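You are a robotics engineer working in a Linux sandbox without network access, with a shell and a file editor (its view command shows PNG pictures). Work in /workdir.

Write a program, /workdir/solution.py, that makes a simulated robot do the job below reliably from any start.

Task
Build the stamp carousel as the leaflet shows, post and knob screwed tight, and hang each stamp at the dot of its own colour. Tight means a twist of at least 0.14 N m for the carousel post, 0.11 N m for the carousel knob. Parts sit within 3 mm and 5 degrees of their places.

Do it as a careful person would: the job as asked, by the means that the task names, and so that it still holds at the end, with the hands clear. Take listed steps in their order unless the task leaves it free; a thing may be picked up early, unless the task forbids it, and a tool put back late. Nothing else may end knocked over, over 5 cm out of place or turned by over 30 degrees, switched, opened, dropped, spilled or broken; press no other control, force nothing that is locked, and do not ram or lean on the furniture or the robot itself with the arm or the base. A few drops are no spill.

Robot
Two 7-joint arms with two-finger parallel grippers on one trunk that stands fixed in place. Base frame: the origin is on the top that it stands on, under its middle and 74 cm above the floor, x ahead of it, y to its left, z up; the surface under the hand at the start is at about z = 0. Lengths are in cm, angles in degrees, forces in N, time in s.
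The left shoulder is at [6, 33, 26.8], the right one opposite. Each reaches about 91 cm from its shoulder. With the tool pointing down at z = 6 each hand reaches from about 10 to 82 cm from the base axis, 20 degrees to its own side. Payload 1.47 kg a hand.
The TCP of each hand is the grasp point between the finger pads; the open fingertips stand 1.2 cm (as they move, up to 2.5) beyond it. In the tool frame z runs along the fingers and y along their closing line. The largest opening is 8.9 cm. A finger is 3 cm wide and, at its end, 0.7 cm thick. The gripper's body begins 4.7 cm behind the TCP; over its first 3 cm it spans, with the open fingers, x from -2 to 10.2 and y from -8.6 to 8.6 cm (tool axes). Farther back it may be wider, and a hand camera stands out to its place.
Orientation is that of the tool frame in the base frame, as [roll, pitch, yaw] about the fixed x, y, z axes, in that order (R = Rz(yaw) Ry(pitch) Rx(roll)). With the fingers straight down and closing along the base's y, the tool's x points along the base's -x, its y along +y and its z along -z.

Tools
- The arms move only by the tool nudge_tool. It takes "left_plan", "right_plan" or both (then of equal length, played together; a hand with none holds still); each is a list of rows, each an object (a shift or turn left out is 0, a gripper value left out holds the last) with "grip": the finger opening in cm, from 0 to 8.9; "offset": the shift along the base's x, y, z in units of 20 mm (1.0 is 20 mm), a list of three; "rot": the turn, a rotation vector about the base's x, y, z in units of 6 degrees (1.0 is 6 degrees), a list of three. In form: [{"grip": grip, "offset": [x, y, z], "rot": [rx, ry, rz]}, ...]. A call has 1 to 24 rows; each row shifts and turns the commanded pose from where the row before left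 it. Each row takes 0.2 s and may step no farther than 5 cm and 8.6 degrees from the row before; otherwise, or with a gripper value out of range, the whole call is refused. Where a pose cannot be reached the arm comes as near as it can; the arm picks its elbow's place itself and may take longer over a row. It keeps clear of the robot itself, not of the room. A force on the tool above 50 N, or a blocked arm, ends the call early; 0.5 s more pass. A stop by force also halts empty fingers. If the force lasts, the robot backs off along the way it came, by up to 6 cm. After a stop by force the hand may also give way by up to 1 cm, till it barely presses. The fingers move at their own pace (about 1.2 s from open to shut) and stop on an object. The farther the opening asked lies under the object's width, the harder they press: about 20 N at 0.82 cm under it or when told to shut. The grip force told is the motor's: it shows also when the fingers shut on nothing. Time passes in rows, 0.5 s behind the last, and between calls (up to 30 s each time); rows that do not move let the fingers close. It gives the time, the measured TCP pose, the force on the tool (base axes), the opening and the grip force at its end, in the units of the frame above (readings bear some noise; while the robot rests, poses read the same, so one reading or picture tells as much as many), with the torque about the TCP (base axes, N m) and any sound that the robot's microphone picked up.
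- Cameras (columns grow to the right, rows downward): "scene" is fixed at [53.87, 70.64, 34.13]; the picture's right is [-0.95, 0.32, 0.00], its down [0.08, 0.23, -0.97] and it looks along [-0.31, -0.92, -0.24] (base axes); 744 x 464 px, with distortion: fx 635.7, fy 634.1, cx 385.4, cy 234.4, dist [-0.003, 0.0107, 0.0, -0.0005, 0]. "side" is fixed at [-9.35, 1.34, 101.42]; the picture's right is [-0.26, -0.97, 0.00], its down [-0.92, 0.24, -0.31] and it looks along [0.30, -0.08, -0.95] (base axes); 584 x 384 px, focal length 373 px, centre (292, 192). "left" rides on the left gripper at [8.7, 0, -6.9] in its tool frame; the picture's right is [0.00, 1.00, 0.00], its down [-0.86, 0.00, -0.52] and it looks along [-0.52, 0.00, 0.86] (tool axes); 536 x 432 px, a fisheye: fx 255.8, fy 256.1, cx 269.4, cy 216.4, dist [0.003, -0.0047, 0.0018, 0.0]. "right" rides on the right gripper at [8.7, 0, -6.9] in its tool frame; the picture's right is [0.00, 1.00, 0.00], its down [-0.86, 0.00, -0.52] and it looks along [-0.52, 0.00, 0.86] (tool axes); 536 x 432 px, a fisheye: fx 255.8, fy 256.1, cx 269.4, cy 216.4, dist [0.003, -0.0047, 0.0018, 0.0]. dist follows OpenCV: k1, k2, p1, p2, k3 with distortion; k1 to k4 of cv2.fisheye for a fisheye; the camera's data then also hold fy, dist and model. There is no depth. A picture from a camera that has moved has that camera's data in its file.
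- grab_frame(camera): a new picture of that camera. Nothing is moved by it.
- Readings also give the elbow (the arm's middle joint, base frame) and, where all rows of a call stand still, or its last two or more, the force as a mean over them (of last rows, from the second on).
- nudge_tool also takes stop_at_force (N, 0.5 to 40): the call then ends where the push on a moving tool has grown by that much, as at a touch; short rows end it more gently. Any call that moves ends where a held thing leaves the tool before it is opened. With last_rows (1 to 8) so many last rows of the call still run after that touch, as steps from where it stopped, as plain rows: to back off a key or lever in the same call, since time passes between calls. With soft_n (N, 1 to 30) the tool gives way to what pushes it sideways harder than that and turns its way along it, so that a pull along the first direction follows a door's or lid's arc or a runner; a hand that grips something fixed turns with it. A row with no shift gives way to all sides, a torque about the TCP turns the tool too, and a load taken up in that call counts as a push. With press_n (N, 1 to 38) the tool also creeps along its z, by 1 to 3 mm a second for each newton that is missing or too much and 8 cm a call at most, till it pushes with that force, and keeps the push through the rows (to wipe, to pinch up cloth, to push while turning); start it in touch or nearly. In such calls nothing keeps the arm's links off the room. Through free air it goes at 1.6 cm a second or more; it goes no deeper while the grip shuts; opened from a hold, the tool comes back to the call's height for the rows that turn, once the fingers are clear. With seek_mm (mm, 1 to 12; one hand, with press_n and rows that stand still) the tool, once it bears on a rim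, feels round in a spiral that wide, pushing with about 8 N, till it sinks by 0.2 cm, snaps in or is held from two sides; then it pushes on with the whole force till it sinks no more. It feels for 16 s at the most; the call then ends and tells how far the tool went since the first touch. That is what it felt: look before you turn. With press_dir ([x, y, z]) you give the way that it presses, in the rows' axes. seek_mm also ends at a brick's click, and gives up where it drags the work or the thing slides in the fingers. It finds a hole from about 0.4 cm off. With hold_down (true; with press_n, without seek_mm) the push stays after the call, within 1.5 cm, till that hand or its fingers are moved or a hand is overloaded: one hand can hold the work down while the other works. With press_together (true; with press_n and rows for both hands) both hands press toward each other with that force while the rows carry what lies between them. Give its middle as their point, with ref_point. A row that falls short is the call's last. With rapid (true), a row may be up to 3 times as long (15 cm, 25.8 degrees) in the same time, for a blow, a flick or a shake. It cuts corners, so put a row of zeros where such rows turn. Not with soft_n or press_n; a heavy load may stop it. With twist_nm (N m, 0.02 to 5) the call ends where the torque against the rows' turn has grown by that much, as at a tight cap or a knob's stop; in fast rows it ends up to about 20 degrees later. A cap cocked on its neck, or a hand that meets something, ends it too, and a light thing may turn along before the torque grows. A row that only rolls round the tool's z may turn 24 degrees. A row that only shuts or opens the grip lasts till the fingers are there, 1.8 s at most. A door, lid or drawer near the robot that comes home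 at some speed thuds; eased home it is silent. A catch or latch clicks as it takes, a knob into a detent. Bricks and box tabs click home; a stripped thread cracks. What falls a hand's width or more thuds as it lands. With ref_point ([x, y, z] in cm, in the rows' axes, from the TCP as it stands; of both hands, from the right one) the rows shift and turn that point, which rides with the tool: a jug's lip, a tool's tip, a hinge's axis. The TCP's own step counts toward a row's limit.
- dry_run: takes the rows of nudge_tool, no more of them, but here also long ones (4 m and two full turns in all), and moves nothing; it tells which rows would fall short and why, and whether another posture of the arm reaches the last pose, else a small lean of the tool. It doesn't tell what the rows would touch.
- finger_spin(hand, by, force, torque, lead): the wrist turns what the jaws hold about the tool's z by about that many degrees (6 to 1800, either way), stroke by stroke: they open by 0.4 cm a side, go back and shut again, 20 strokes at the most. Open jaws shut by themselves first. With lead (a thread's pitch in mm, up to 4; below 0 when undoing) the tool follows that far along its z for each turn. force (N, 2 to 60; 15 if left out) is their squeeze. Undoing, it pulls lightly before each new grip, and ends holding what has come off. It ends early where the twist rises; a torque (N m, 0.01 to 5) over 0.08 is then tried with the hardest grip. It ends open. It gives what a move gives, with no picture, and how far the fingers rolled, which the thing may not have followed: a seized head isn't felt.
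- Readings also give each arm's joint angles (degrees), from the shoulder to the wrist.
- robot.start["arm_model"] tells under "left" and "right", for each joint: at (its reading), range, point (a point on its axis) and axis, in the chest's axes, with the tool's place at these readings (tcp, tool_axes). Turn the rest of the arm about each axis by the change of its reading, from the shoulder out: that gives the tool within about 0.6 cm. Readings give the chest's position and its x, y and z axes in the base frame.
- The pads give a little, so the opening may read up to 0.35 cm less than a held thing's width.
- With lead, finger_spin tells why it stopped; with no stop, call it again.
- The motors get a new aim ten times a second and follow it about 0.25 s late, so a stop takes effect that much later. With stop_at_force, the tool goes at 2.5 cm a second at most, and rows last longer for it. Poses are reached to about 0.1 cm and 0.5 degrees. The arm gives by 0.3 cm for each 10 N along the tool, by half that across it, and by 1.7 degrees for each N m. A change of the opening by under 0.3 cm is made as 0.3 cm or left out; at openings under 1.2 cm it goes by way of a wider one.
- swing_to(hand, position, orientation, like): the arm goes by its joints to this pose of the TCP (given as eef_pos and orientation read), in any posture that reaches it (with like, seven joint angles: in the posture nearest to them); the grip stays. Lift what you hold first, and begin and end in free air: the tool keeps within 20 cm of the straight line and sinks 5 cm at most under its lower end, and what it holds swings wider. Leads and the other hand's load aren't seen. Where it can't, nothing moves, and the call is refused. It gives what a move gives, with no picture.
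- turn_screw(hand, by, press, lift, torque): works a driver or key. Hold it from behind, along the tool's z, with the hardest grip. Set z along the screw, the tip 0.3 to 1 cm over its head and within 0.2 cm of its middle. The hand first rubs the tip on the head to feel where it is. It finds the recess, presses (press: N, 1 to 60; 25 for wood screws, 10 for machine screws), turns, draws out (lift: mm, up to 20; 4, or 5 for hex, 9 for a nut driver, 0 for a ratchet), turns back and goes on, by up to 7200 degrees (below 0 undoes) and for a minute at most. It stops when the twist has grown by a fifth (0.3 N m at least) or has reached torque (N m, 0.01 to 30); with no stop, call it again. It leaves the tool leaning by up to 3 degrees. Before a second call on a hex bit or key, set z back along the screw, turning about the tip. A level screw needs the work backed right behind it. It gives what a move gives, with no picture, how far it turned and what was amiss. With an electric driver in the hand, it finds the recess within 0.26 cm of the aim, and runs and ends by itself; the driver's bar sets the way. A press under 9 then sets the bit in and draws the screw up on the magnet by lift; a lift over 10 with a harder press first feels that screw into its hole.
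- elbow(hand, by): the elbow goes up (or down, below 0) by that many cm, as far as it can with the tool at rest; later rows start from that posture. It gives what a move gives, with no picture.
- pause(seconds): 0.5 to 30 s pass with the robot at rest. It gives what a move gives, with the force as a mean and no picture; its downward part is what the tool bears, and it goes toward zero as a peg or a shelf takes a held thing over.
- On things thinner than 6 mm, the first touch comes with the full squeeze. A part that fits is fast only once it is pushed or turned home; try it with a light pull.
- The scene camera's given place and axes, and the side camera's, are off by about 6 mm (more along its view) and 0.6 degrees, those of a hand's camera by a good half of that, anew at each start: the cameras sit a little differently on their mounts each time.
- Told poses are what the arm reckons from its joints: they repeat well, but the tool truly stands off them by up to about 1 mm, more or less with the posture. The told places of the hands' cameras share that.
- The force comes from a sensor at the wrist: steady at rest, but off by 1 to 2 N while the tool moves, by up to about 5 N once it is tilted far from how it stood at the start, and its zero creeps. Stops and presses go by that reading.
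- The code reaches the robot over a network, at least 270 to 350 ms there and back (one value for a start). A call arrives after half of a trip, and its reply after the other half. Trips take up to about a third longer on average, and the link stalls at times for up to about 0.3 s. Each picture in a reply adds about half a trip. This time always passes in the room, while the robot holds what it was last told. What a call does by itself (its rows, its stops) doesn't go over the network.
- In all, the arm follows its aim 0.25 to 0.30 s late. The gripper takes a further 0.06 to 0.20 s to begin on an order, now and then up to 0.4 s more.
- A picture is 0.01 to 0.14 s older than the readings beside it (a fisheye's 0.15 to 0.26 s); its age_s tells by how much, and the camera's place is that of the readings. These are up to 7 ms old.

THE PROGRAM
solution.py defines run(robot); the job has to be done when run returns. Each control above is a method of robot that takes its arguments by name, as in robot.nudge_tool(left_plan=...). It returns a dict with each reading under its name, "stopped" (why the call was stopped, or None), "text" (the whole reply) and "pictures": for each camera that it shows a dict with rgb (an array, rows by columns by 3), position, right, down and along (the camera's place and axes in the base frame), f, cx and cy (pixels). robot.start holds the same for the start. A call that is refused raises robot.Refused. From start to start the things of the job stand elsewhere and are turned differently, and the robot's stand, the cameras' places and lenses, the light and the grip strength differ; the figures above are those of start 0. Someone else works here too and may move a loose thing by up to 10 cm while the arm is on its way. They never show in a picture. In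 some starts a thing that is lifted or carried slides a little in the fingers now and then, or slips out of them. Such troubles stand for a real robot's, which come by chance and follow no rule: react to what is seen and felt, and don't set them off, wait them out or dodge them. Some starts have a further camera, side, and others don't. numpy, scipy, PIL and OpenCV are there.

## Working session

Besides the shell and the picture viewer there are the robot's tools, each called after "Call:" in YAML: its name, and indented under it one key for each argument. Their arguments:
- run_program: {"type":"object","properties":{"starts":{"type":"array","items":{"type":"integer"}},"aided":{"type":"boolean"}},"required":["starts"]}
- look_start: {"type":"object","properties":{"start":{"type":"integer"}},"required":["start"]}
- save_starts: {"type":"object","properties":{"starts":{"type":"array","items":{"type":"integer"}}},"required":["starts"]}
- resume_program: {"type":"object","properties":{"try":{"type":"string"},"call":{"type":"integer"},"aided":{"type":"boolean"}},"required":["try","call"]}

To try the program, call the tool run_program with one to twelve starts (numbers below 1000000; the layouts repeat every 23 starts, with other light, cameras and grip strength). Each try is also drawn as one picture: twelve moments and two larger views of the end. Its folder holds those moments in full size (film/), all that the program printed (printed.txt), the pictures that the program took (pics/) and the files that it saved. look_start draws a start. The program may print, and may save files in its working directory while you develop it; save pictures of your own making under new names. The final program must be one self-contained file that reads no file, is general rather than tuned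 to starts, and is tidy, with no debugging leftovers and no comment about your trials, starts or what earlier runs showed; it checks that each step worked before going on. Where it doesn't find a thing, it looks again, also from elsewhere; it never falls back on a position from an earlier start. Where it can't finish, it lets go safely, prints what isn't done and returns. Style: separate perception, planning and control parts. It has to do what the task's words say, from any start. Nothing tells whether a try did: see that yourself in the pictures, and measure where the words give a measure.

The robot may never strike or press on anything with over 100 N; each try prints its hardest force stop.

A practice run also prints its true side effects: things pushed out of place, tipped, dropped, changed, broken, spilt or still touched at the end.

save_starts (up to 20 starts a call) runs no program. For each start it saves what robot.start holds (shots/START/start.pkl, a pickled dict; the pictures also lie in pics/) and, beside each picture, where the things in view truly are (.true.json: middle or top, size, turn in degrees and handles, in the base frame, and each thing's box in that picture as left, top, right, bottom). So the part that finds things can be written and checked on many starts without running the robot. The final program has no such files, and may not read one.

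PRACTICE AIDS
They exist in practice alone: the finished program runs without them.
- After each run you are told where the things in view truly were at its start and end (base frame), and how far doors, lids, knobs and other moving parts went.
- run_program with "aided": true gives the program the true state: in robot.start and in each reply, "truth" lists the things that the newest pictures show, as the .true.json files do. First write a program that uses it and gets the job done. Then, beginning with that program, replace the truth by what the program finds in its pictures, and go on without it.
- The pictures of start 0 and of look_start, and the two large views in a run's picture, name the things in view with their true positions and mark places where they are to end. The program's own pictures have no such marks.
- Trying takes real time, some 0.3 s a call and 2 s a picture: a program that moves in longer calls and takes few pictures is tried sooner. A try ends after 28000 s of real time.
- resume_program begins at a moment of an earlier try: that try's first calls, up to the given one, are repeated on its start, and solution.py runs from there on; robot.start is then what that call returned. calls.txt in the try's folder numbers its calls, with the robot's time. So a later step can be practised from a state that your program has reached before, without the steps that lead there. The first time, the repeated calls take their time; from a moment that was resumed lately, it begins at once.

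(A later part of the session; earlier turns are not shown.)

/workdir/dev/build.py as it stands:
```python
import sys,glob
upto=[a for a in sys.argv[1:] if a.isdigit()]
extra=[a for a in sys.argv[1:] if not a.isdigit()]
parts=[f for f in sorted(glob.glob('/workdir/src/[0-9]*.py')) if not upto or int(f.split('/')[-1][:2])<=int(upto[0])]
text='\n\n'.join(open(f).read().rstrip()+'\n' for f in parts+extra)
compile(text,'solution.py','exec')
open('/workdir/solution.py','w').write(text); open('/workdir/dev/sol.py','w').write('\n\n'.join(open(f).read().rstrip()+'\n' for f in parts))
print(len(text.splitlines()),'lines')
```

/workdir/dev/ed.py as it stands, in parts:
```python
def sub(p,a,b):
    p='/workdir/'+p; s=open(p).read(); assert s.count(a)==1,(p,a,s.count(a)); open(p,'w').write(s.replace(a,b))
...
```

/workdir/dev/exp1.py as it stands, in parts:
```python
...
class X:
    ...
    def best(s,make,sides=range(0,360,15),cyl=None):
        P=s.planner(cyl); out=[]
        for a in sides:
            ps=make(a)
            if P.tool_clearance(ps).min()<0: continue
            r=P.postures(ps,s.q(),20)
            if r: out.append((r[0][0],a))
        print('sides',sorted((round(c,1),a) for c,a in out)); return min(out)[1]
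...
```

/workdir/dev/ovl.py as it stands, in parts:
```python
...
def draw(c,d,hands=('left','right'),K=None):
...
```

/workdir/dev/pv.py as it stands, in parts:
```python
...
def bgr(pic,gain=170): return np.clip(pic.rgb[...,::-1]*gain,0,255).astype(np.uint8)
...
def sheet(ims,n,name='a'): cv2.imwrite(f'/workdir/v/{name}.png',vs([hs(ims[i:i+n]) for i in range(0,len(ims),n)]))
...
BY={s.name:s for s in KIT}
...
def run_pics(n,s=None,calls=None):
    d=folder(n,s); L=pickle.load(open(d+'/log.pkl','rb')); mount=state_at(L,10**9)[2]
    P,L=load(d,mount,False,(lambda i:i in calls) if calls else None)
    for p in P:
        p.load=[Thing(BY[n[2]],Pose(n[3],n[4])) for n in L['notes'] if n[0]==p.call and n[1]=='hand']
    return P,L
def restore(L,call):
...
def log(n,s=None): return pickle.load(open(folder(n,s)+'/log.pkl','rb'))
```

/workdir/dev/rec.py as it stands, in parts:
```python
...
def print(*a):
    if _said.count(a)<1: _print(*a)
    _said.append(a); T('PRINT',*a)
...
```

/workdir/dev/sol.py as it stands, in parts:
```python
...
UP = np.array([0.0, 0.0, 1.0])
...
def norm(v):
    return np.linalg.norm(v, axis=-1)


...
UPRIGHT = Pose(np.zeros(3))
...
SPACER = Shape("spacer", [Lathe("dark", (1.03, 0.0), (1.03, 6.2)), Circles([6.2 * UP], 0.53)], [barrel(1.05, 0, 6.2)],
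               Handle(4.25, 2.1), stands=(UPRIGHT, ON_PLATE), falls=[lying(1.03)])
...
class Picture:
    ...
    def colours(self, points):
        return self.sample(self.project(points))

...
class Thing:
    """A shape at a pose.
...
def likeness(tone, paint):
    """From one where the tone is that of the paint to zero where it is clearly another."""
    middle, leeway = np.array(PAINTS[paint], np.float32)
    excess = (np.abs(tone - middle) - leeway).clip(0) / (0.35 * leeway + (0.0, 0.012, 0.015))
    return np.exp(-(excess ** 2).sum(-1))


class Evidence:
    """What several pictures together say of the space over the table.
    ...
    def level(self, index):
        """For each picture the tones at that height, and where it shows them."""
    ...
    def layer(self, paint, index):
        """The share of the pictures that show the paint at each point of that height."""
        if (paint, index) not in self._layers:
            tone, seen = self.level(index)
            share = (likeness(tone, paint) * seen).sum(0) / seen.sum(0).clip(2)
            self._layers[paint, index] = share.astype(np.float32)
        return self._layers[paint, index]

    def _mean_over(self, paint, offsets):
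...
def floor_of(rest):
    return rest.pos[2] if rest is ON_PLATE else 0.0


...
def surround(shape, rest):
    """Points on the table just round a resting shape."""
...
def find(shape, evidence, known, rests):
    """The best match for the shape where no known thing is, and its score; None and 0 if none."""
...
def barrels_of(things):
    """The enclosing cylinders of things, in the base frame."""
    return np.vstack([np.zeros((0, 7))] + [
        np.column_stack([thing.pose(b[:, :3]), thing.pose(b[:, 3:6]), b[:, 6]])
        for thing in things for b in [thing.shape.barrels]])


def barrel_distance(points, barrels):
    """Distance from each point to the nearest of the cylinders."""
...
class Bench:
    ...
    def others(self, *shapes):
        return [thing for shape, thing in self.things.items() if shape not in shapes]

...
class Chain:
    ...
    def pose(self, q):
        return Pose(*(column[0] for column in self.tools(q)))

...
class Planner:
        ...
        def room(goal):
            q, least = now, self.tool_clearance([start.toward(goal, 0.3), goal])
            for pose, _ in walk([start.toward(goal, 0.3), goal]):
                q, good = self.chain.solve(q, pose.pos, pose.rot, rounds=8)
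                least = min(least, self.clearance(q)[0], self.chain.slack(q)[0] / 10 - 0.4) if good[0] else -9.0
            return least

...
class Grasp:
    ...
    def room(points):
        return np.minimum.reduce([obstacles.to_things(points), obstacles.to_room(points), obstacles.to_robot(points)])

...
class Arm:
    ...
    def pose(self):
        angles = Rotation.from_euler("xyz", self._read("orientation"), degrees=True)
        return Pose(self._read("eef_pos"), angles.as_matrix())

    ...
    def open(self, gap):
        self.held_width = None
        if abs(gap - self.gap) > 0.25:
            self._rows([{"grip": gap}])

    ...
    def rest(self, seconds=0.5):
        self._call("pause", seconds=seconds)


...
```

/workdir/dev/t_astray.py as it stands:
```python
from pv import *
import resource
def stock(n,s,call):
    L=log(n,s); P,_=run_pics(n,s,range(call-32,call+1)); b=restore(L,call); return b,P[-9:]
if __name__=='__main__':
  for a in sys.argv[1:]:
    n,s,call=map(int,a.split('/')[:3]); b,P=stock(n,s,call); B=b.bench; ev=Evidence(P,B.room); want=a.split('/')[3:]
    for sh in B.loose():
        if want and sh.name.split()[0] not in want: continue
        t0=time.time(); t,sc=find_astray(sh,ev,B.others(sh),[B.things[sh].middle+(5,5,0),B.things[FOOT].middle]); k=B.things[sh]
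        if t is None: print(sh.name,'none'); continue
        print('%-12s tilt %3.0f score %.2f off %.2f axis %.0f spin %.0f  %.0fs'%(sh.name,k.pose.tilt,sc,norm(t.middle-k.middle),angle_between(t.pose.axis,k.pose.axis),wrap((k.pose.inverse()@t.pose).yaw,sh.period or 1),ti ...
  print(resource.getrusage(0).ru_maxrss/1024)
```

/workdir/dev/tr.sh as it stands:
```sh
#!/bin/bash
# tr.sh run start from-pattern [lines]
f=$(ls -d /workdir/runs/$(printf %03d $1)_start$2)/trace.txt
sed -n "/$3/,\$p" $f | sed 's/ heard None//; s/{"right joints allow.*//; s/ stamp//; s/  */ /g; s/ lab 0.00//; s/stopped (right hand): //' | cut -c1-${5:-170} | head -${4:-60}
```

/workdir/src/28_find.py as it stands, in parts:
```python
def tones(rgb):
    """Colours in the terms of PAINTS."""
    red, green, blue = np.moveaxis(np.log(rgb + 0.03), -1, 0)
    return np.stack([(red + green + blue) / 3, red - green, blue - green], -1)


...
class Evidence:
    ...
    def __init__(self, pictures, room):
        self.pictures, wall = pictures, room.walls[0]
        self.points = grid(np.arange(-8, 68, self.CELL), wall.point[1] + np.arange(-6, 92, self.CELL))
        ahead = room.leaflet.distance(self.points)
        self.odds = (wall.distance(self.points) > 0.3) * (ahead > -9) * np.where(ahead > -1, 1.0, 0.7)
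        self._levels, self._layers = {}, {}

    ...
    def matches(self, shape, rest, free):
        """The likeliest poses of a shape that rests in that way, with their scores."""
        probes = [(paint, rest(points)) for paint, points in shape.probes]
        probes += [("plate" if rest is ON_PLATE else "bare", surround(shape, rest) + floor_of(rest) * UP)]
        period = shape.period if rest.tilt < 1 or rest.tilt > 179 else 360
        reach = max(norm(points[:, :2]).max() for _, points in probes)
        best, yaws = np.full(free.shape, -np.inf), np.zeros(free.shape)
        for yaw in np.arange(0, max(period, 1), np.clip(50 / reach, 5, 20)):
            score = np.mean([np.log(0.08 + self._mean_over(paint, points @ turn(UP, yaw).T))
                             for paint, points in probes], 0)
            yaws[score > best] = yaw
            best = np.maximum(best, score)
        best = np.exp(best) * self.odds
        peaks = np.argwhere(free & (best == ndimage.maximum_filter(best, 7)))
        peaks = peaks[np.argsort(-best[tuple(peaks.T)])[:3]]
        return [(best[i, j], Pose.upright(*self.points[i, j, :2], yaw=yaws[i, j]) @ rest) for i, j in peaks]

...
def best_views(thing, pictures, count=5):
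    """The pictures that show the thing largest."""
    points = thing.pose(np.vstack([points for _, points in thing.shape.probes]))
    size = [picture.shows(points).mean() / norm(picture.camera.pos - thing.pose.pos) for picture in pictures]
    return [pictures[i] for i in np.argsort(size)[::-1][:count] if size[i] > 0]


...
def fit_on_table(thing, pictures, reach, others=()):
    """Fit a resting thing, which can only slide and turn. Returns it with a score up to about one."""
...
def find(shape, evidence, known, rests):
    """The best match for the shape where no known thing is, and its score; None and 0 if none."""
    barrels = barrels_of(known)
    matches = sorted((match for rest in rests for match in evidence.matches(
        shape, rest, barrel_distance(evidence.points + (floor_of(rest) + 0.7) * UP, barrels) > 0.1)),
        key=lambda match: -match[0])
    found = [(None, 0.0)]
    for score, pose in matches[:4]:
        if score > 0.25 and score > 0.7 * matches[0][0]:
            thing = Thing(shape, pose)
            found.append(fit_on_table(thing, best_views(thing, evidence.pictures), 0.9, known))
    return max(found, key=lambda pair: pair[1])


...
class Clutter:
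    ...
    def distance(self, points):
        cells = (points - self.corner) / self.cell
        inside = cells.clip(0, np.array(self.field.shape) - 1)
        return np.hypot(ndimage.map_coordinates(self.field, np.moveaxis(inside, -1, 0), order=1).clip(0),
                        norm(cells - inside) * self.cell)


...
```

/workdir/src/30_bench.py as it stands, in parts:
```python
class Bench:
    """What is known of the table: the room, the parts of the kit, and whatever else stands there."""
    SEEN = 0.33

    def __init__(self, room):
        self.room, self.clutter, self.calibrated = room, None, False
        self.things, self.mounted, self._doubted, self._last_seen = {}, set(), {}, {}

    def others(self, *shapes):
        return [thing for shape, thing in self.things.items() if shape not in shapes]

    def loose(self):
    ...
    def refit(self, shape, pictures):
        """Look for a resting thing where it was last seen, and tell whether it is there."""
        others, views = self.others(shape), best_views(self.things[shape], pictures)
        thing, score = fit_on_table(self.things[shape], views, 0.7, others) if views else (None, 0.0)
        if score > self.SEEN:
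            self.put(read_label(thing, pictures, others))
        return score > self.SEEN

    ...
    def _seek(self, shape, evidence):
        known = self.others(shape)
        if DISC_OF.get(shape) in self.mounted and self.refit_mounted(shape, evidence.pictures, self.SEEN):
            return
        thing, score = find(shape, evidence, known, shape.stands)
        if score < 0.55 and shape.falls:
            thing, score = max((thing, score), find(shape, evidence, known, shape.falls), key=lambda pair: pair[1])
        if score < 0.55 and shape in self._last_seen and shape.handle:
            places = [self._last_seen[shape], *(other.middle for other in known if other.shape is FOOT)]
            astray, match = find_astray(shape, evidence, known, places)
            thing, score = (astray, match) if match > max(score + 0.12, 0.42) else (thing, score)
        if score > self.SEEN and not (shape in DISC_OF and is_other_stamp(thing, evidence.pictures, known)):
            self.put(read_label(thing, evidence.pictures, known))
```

View /workdir/v/a.png

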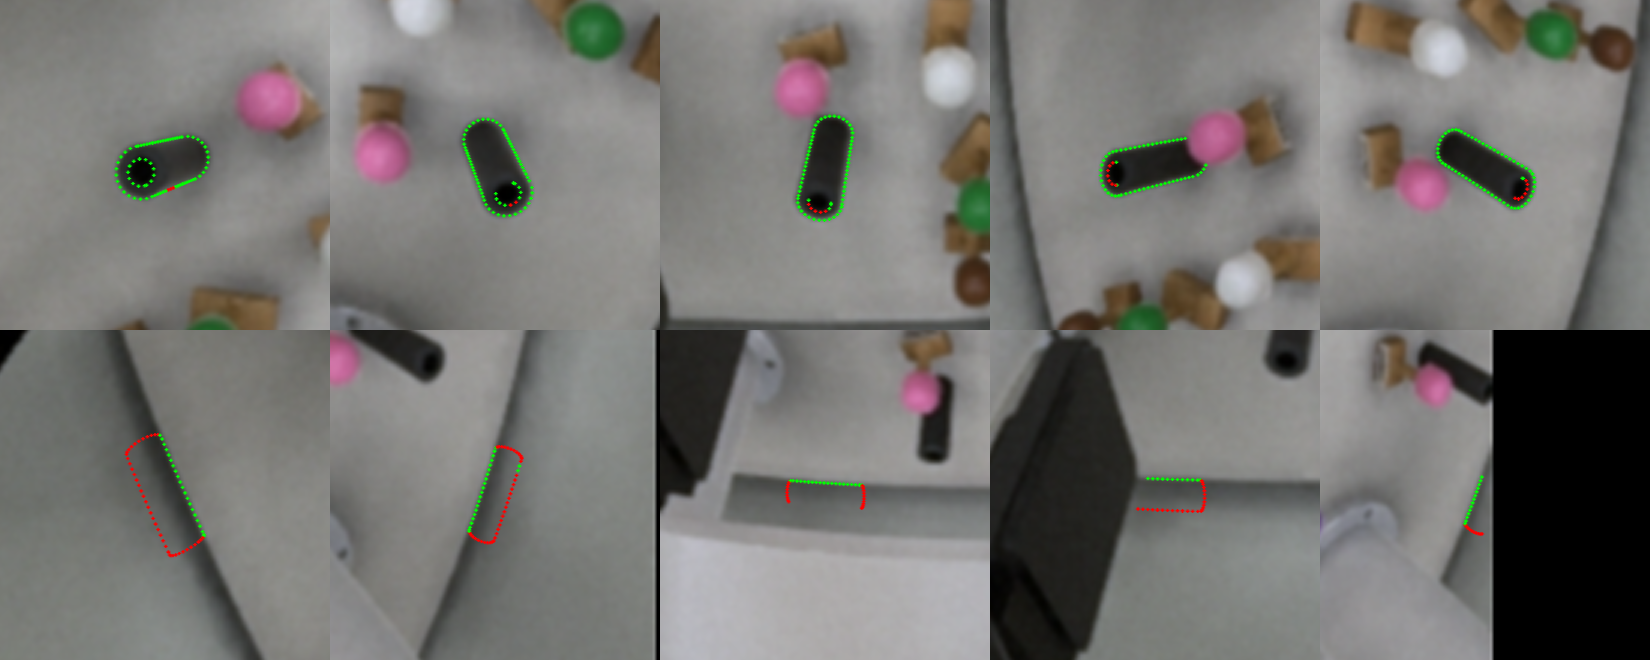

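```bash
cd /workdir/dev; cat ed.py; cat t_find.py; cat > t1.py <<'E'
from t_astray import *
L=log(35,45); P,_=run_pics(35,45,range(3,32)); b=restore(L,next(x[0] for x in L['notes'] if x[1]=='state' and 'post on' in x[2])); B=b.bench
ev=Evidence(P,B.room); shape=SPACER; rest=UPRIGHT
probes=[(paint,rest(p)) for paint,p in shape.probes]+[('bare',surround(shape,rest))]
M=[ev._mean_over(*p) for p in probes]; i,j=np.unravel_index(norm(ev.points-(23,-35.5,0)).argmin(),M[0].shape); print([m[i,j] for m in M])
sc=np.sqrt((M[0]+.08)*(M[1]+.08))
sheet([cv2.resize(cv2.cvtColor((m*235).astype(np.uint8),8),None,fx=2,fy=2) for m in M+[sc]],3)
print(L['start']['truth'][0])
E
python3 t1.py
```

```text
def sub(p,a,b):
    p='/workdir/'+p; s=open(p).read(); assert s.count(a)==1,(p,a,s.count(a)); open(p,'w').write(s.replace(a,b))
def cut(p,a,b,new):
    p='/workdir/'+p; s=open(p).read(); i=s.index(a); j=s.index(b,i) if b else len(s); open(p,'w').write(s[:i]+new+s[j:])
from pv import *
for a in sys.argv[1:]:
    n,s=map(int,a.split('/')); L=log(n,s); end=next(x[0] for x in L['notes'] if x[1]=='stock')
    m=Mount(); P,L=load(folder(n,s),m,False,lambda i:i<=end); T=true_things(s%23); TT={t.shape:t for t in T.values()}; t0=time.time()
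    B=Bench(Room(())); B.note_wall(P); B.take_stock(P); out=[]
    for sh in KIT:
        t=B.things.get(sh)
        if t is None: out.append(sh.name+' NONE'); continue
        e=''
        if sh in TT:
            d=norm(t.pose.pos-TT[sh].pose.pos); y=wrap(t.pose.yaw-TT[sh].pose.yaw) if sh.period else 0
            if d>.3 or abs(y)>3: e='!!%.1f,%.0f/%.1f'%(d,y,t.label)
        sc=t.support*paint_match(t,best_views(t,P),B.others(sh))
        if e or sc<.6: out.append('%s %.0f%s'%(sh.name[:5],100*sc,e))
    print(a,'%.0fs'%(time.time()-t0),' '.join(out))
[np.float32(0.7417089), np.float32(0.5068185)]
{'name': 'carousel foot', 'centre': [31.1, -7.9, 1.4], 'size': [12.0, 12.0, 2.8], 'yaw': -87.0, 'tilt': 0, 'foot_top_z': [0.0, 2.8]}
```

View /workdir/v/a.png

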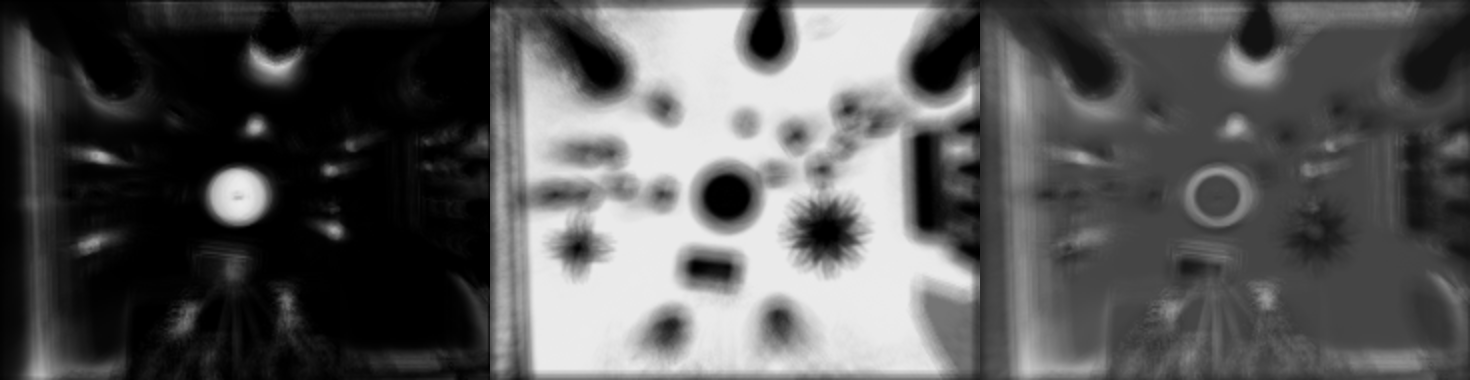

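```bash
cd /workdir/dev; cat > e.py <<'E'
from ed import *
sub('src/28_find.py','''        peaks = np.argwhere(free & (best == ndimage.maximum_filter(best, 7)))
        peaks = peaks[np.argsort(-best[tuple(peaks.T)])[:3]]''','''        peaks = np.argwhere(free & (best == ndimage.maximum_filter(best, 7)))
        peaks = peaks[np.argsort(-best[tuple(peaks.T)])[:20]]''')
sub('src/28_find.py','''    for score, pose in matches[:4]:
        if score > 0.25 and score > 0.7 * matches[0][0]:
            thing = Thing(shape, pose)
            found.append(fit_on_table(thing, best_views(thing, evidence.pictures), 0.9, known))
    return max(found, key=lambda pair: pair[1])
''','''    for rank, (score, pose) in enumerate(matches[:24]):
        plain = max(match for _, match in found) > PLAIN
        if score < 0.25 or plain and (rank > 3 or score < 0.7 * matches[0][0]):
            break
        thing = Thing(shape, pose)
        thing, match = fit_on_table(thing, best_views(thing, evidence.pictures), 0.9, known)
        found.append((thing, match * (evidence.room.walls[0].distance(thing.hull).min() > -0.5)))
    return max(found, key=lambda pair: pair[1])
''')
sub('src/28_find.py','''        self.pictures, wall = pictures, room.walls[0]
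''','''        self.pictures, self.room, wall = pictures, room, room.walls[0]
''')
sub('src/28_find.py','''def tones(rgb):''','''# Scores of a fit from which a thing counts as seen, and as plainly seen.
SEEN, PLAIN = 0.33, 0.55


def tones(rgb):''')
import re
p='/workdir/src/30_bench.py'; s=open(p).read().replace('    SEEN = 0.33\n','').replace('self.SEEN','SEEN').replace('score < 0.55','score < PLAIN'); open(p,'w').write(s)
E
python3 e.py; cd ..; python3 dev/build.py dev/rec.py; cd dev; python3 t_find.py 35/45 35/44 35/38 & python3 t_find.py 35/41 35/43 35/34; wait; ls ../runs | tr '\n' ' '; ls -d ../runs/03[345]* | wc -l; df -h /workdir | tail -1
```

```text
2534 lines
35/45 42s white 66!!0.1,180/0.0 teal  68!!0.1,-180/0.0
35/44 66s white 51 green 64!!0.1,-179/0.0
35/38 43s 
35/41 41s 
35/43 46s white 59
35/34 67s post 59 orang 58 white 55
003_start0 004_start0 005_start0 006_start0 007_start0 008_start0 009_start0 010_start0 011_start0 012_start0 013_start0 014_start0 015_start0 016_start0 017_start0 018_start15 018_start18 019_start0 019_start1 019_start11 019_start2 019_start3 019_start4 019_start5 019_start6 019_start7 019_start8 019_start9 020_start2 021_start1 021_start2 021_start3 022_start1 022_start2 022_start3 022_start4 023_start0 023_start4 023_start5 023_start6 023_start7 023_start8 024_start0 024_start10 024_start5 024_start6 024_start8 024_start9 025_start6 026_start6 027_start6 028_start6 029_start10 029_start12 029_start16 029_start6 029_start8 030_start6 031_start1 031_start12 031_start16 031_start2 031_start3 031_start4 031_start7 031_start9 032_start11 032_start13 032_start14 032_start15 032_start17 032_start18 032_start19 032_start20 032_start21 032_start22 033_start11 033_start15 033_start17 033_start22 033_start23 033_start28 033_start29 033_start7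 034_start24 034_start25 034_start26 034_start27 034_start31 034_start32 034_start33 034_start35 034_start36 034_start37 034_start39 034_start41 035_start24 035_start30 035_start34 035_start38 035_start40 035_start41 035_start42 035_start43 035_start44 035_start45 30
/dev/vda        252G  4.9G   77G   6% /
```

```bash
cd /workdir; dev/tr.sh 35 41 "hang the white" 60 200; cd dev; cat > t1.py <<'E'
from t_astray import *
b,P=stock(35,41,341); B=b.bench; L=log(35,41)
print([t for _,_,c in L['calls'][330:341] for t in c.get('truth',[]) if 'white' in t['name']][-1])
c=np.array([30.1,10.2,1.6]); 
sheet([draw(p,[],[],4,90,c) for p in P],5)
for t in B.others():
    if norm(t.middle-c)<18: print(t.shape.name,t.middle)
E
python3 t1.py
```

```text
[208] ===== hang the white cpu 49 clock 525.7
[212] refit white True d [-0.08 -0.04 -0. ] yaw 1.4 tilt 0.0 sup 0.62 paint 0.58 lab 1.24
[212] take white [ 21.41 -27.92 0. ] y-96.7 t0.0 side 75 lean -20 w 2.2 exit 1
[216] ~ nudge_tool stopped in row 6 (right hand): the held thing left the tool; the comma [21.57, -27.99, 13.21] [0.1, -0.3, -0.7] {}
[216] PRINT Trying to hang the white: the part slipped out of the fingers.
[244] stock: missing [] lying ['white'] changed [('white stamp', '[ 18.28 -26.31 2.23] y-126.2 t102.7')] leaflet 51.1
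[250] refit white False d [0. 0. 0.] yaw 0.0 tilt 102.7 sup 0.53 paint 0.22 lab 1.11
[254] refit white False d [0. 0. 0.] yaw 0.0 tilt 102.7 sup 0.53 paint 0.38 lab 1.11
[254] PRINT Trying to hang the white: the white stamp is no longer in its place.
[283] stock: missing [] lying ['white'] changed [] leaflet 51.1
[290] refit white True d [0. 0.01 0. ] yaw -0.7 tilt 102.7 sup 0.64 paint 1.08 lab 2.34
[290] take white [ 18.28 -26.3 2.23] y-126.6 t102.7 side 105 lean 135 w 2.2 exit 1
[295] REFUSED swing_to it found no way there; nothing moved
[300] inhand white d [0.02 0.05 0.02] [ 0.14 1.21 -0.55] sup 0.69
[302] ~ nudge_tool stopped in row 21 (right hand): the force on the tool changed by as mu [36.8, 15.5, 3.89] [0.5, 0.1, 0.0] {}
[302] release white off [-0.04 -0.02 0.11] F [0.5 0.1 0. ]
[303] PRINT Trying to hang the white: the arm has no free way there.
[308] refit white True d [ 0.04 -0.07 -0. ] yaw -0.7 tilt 100.8 sup 0.58 paint 0.82 lab 2.34
[308] take white [33.73 19.49 2.2 ] y44.3 t100.8 side -90 lean 60 w 2.2 exit 1
[314] ~ swing_to the held thing left the tool; the commanded pose [36.03, 18.54, 13.39] [0.2, -1.0, -1.0] {}
[314] PRINT Trying to hang the white: the part slipped out of the fingers.
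[341] stock: missing ['white'] lying [] changed [] leaflet 51.1
[370] stock: missing ['white'] lying [] changed [] leaflet 51.1
[398] stock: missing ['white'] lying [] changed [] leaflet 51.1
[425] stock: missing ['white'] lying [] changed [] leaflet 51.1
[454] stock: missing ['white'] lying [] changed [] leaflet 51.1
[482] stock: missing ['white'] lying [] changed [] leaflet 51.1
[482] PRINT Trying to hang the white: the white stamp is nowhere to be seen.
[482] ===== hang the black cpu 353 clock 1199.3
[486] refit black True d [ 0.04 0.04 -0. ] yaw -0.5 tilt 0.0 sup 0.67 paint 1.08 lab 3.81
[486] take black [25.31 20.76 0. ] y-154.8 t0.0 side 0 lean 0 w 2.2 exit 1
[493] inhand black d [ 0. 0.04 -0.12] [-0.27 1.28 -4.87] sup 0.57
[493] refit large disc True d [ 0.09 -0.01 -0.09] yaw -0.1 tilt 1.4 sup 0.57 paint 1.07
[496] release black off [ 0.01 -0.02 0.01] F [-0.1 0.1 -1. ]
[500] refit large disc True d [ 0.08 -0.02 0.04] yaw 0.2 tilt 0.4 sup 0.60 paint 1.04
[500] mounted black True rel [0.13 0.05 0. ] [-1.18 -0.23 0.1 ] sup 0.66 paint 1.06
[500] ===== hang the orange cpu 354 clock 1264.6
[503] refit orange True d [0.04 0.03 0. ] yaw -0.1 tilt 0.0 sup 0.70 paint 1.06 lab 5.91
[503] take orange [21.13 8.24 0. ] y36.5 t0.0 side 150 lean 0 w 2.2 exit 1
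[512] inhand orange d [ 0. 0.02 -0.07] [ 0.02 -0.55 -0.65] sup 0.65
[512] refit large disc True d [-0.15 -0. 0. ] yaw 0.1 tilt 0.5 sup 0.68 paint 1.04
[515] release orange off [ 0.05 -0.01 0.01] F [ 0.2 -0.1 -0.2]
[519] refit large disc True d [ 0.02 -0.01 0.01] yaw -0.1 tilt 0.4 sup 0.72 paint 1.04
[519] mounted orange True rel [0.01 0. 0.01] [-0.46 0.42 -0.43] sup 0.72 paint 1.08
[519] ===== hang the red cpu 357 clock 1300.4
[523] refit red True d [-0.03 -0.06 0. ] yaw 0.6 tilt 0.0 sup 0.58 paint 1.04 lab 9.53
[523] take red [31.62 27.34 0. ] y84.2 t0.0 side 15 lean 0 w 2.2 exit 1
[530] inhand red d [ 0. 0. -0.06] [0.12 0.11 0.16] sup 0.63
[530] refit large disc True d [ 0.02 -0.04 -0.01] yaw -0.1 tilt 0.3 sup 0.64 paint 0.98
[533] release red off [ 0.03 -0. 0.05] F [ 0. 0.1 -0.1]
[537] refit large disc True d [0.03 0. 0. ] yaw -0.6 tilt 0.1 sup 0.66 paint 0.96
[537] mounted red True rel [ 0.02 -0.03 0.01] [0.93 0.51 0.39] sup 0.77 paint 1.07
[537] ===== hang the green cpu 359 clock 1335.9
[541] refit green True d [-0.01 0.1 0. ] yaw 0.7 tilt 0.0 sup 0.66 paint 1.01 lab 12.13
[541] take green [ 33.93 -22.61 0. ] y-89.9 t0.0 side 0 lean 0 w 2.2 exit 1
[549] inhand green d [ 0. -0.01 0. ] [-0.03 0.01 -0.06] sup 0.69
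[549] refit large disc True d [-0.13 -0. 0.02] yaw 0.3 tilt 0.4 sup 0.72 paint 0.78
[552] release green off [ 0.04 -0.05 0.06] F [-0.2 0.1 -0.7]
[556] refit large disc True d [-0.02 -0.01 -0.02] yaw -0.2 tilt 0.2 sup 0.65 paint 0.87
[556] mounted green True rel [ 0.19 -0.12 0. ] [ 0.96 0.69 -7.92] sup 0.71 paint 1.08
{'name': 'white knob stamp', 'centre': [30.1, 10.2, 1.6], 'size': [4.0, 2.3, 6.7], 'yaw': 65.0, 'tilt': 100, 'foot_top_z': [-1.0, 4.2]}
foot [30.41 -2.21  1.4 ]
orange stamp [21.06  8.19  3.33]
white stamp [36.01 17.15  1.57]
red stamp [31.63 27.4   3.33]
black stamp [25.27 20.74  3.33]
teal stamp [26.42  9.96  3.05]
spacer [16.43  8.86  3.1 ]
knob [16.07 17.24  1.29]
post [30.41 -2.21 10.45]
large disc [30.41 -2.21  8.76]
purple stamp [31.62  4.34  6.67]
```

View /workdir/v/a.png

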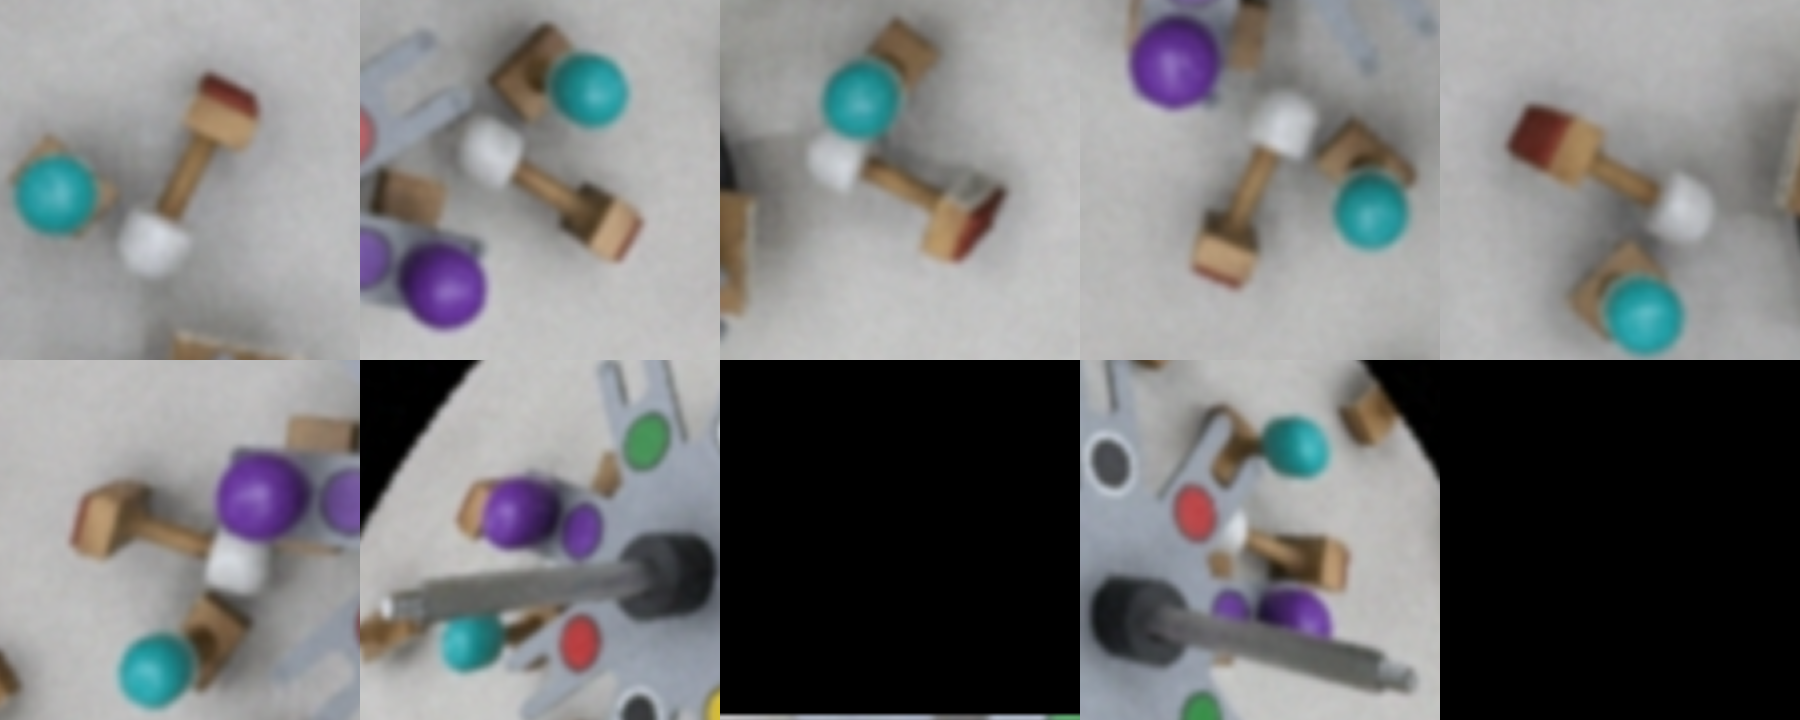

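```bash
cd /workdir/dev; cat > t1.py <<'E'
from t_astray import *
b,P=stock(35,41,341); B=b.bench; sh=BY['white stamp']; ev=Evidence(P,B.room); known=B.others(sh)
for rest in sh.falls:
    for sc,p in ev.matches(sh,rest,barrel_distance(ev.points+(floor_of(rest)+.7)*UP,barrels_of(known))>.1)[:6]:
        t=Thing(sh,p); V=best_views(t,P); f,s2=fit_on_table(t,V,.9,known); print('%.2f'%sc,t.middle,round(p.tilt),'->',f.middle,'%.2f sup %.2f'%(s2,f.support))
t0=time.time(); t,sc=find(sh,ev,known,sh.falls); print(t.middle,sc,time.time()-t0)
for paint,pts in sh.probes:
    for p in best_views(t,P):
        T=tones(p.colours(t.pose(pts))); print(paint,T.mean(0),T.std(0),likeness(T,paint).round(1))
E
python3 t1.py
```

```text
0.92 [10.91  4.28  1.07] 88 -> [10.74  3.91  1.07] 0.12 sup 0.16
0.92 [ 7.3  16.11  1.07] 88 -> [ 8.08 16.16  1.07] 0.15 sup 0.20
0.90 [ 5.6  12.95  1.07] 88 -> [ 4.78 13.19  1.07] 0.21 sup 0.24
0.90 [26.79 21.86  1.07] 88 -> [27.17 21.74  1.07] 0.18 sup 0.23
0.89 [15.67 31.72  1.07] 88 -> [15.81 31.7   1.07] 0.16 sup 0.16
0.87 [ 21.12 -22.64   1.07] 88 -> [ 20.55 -22.45   1.07] 0.09 sup 0.14
0.96 [29.68 27.85  1.57] 101 -> [30.61 28.78  1.57] 0.09 sup 0.17
0.94 [24.08 20.65  1.57] 101 -> [23.3  21.84  1.57] 0.10 sup 0.11
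0.94 [17.27 31.04  1.57] 101 -> [17.06 30.77  1.57] 0.22 sup 0.22
0.92 [20.73 31.02  1.57] 101 -> [21.3  32.39  1.57] 0.15 sup 0.15
0.92 [20.75 31.23  1.57] 101 -> [21.48 31.9   1.57] 0.15 sup 0.14
0.91 [25.72 31.32  1.57] 101 -> [26.78 31.39  1.57] 0.09 sup 0.09
[31.47 14.1   1.57] 0.22939361236027123 4.268319129943848
wood [-0.3   0.19 -0.2 ] [0.27 0.16 0.13] [0.1 0.7 1.  0.6 0.7 0.8 1.  1.  0.6 0.6 1.  0.  0.  0.1 0.  0. ]
wood [-0.42  0.29 -0.25] [0.35 0.22 0.13] [1.  1.  1.  1.  1.  1.  1.  1.  1.  1.  0.  0.  0.  0.1 0.  0. ]
wood [-0.37  0.16 -0.21] [0.25 0.06 0.1 ] [0.  0.4 1.  1.  0.8 1.  1.  1.  0.7 1.  1.  0.3 0.5 1.  1.  0. ]
wood [-0.35  0.18 -0.2 ] [0.32 0.14 0.12] [1.  0.8 0.9 0.6 0.8 0.8 1.  1.  0.8 0.6 1.  0.  0.  0.1 0.  0. ]
wood [-0.41  0.18 -0.22] [0.25 0.07 0.1 ] [0.  0.6 1.  1.  0.8 1.  1.  1.  0.9 1.  1.  0.4 0.3 0.7 0.8 0.1]
white [ 0.13 -0.    0.  ] [0.01 0.   0.01] [1. 1. 1. 1. 1. 1. 1. 1. 1. 1.]
white [0.1 0.  0. ] [0.01 0.   0.01] [1. 1. 1. 1. 1. 1. 1. 1. 1. 1.]
white [ 0.1  0.  -0. ] [0.01 0.   0.01] [1. 1. 1. 1. 1. 1. 1. 1. 1. 1.]
white [ 0.16  0.   -0.  ] [0.01 0.   0.01] [1. 1. 1. 1. 1. 1. 1. 1. 1. 1.]
white [ 0.12  0.   -0.  ] [0.01 0.   0.  ] [1. 1. 1. 1. 1. 1. 1. 1. 1. 1.]
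```

```bash
cd /workdir/dev; cat > t1.py <<'E'
from t_astray import *
b,P=stock(35,41,341); B=b.bench; sh=BY['white stamp']; ev=Evidence(P,B.room); known=B.others(sh)
tone,seen=ev.level(2)
for xy in ((10.9,4.3),(7.3,16),(17,31),(21,-22.6)):
    i,j=np.unravel_index(norm(ev.points-(*xy,0)).argmin(),seen[0].shape); print(xy,tone[:,i,j][seen[:,i,j]].T)
ims=[cv2.resize(cv2.cvtColor((m*235).astype(np.uint8),8),None,fx=2,fy=2) for m in (ev.layer('wood',2),ev.layer('white',2),ev.layer('bare',0))]
sheet(ims+[cv2.resize(bgr(p),(490,380)) for p in P[2:5]],3)
E
python3 t1.py
```

```text
(10.9, 4.3) [[-0.39 -0.57 -0.3  -0.55 -0.36 -0.65 -0.83 -0.71]
 [ 0.02  0.03  0.    0.04  0.01  0.08  0.17  0.12]
 [-0.03 -0.06 -0.03 -0.08 -0.04 -0.1  -0.21 -0.12]]
(7.3, 16) [[-0.37 -0.26 -0.56 -0.32 -0.11  0.01]
 [ 0.01  0.01  0.02  0.01  0.01 -0.  ]
 [-0.03 -0.03 -0.01 -0.03 -0.02 -0.03]]
(17, 31) [[-0.2  -0.19 -0.21 -0.18 -0.16]
 [ 0.   -0.    0.    0.01  0.01]
 [-0.03 -0.02 -0.03 -0.03 -0.03]]
(21, -22.6) [[-0.26 -0.27 -0.2  -0.17 -0.63 -0.16 -0.11]
 [ 0.01  0.    0.01  0.    0.26  0.01 -0.01]
 [-0.02 -0.04 -0.02 -0.02 -0.17 -0.03 -0.03]]
```

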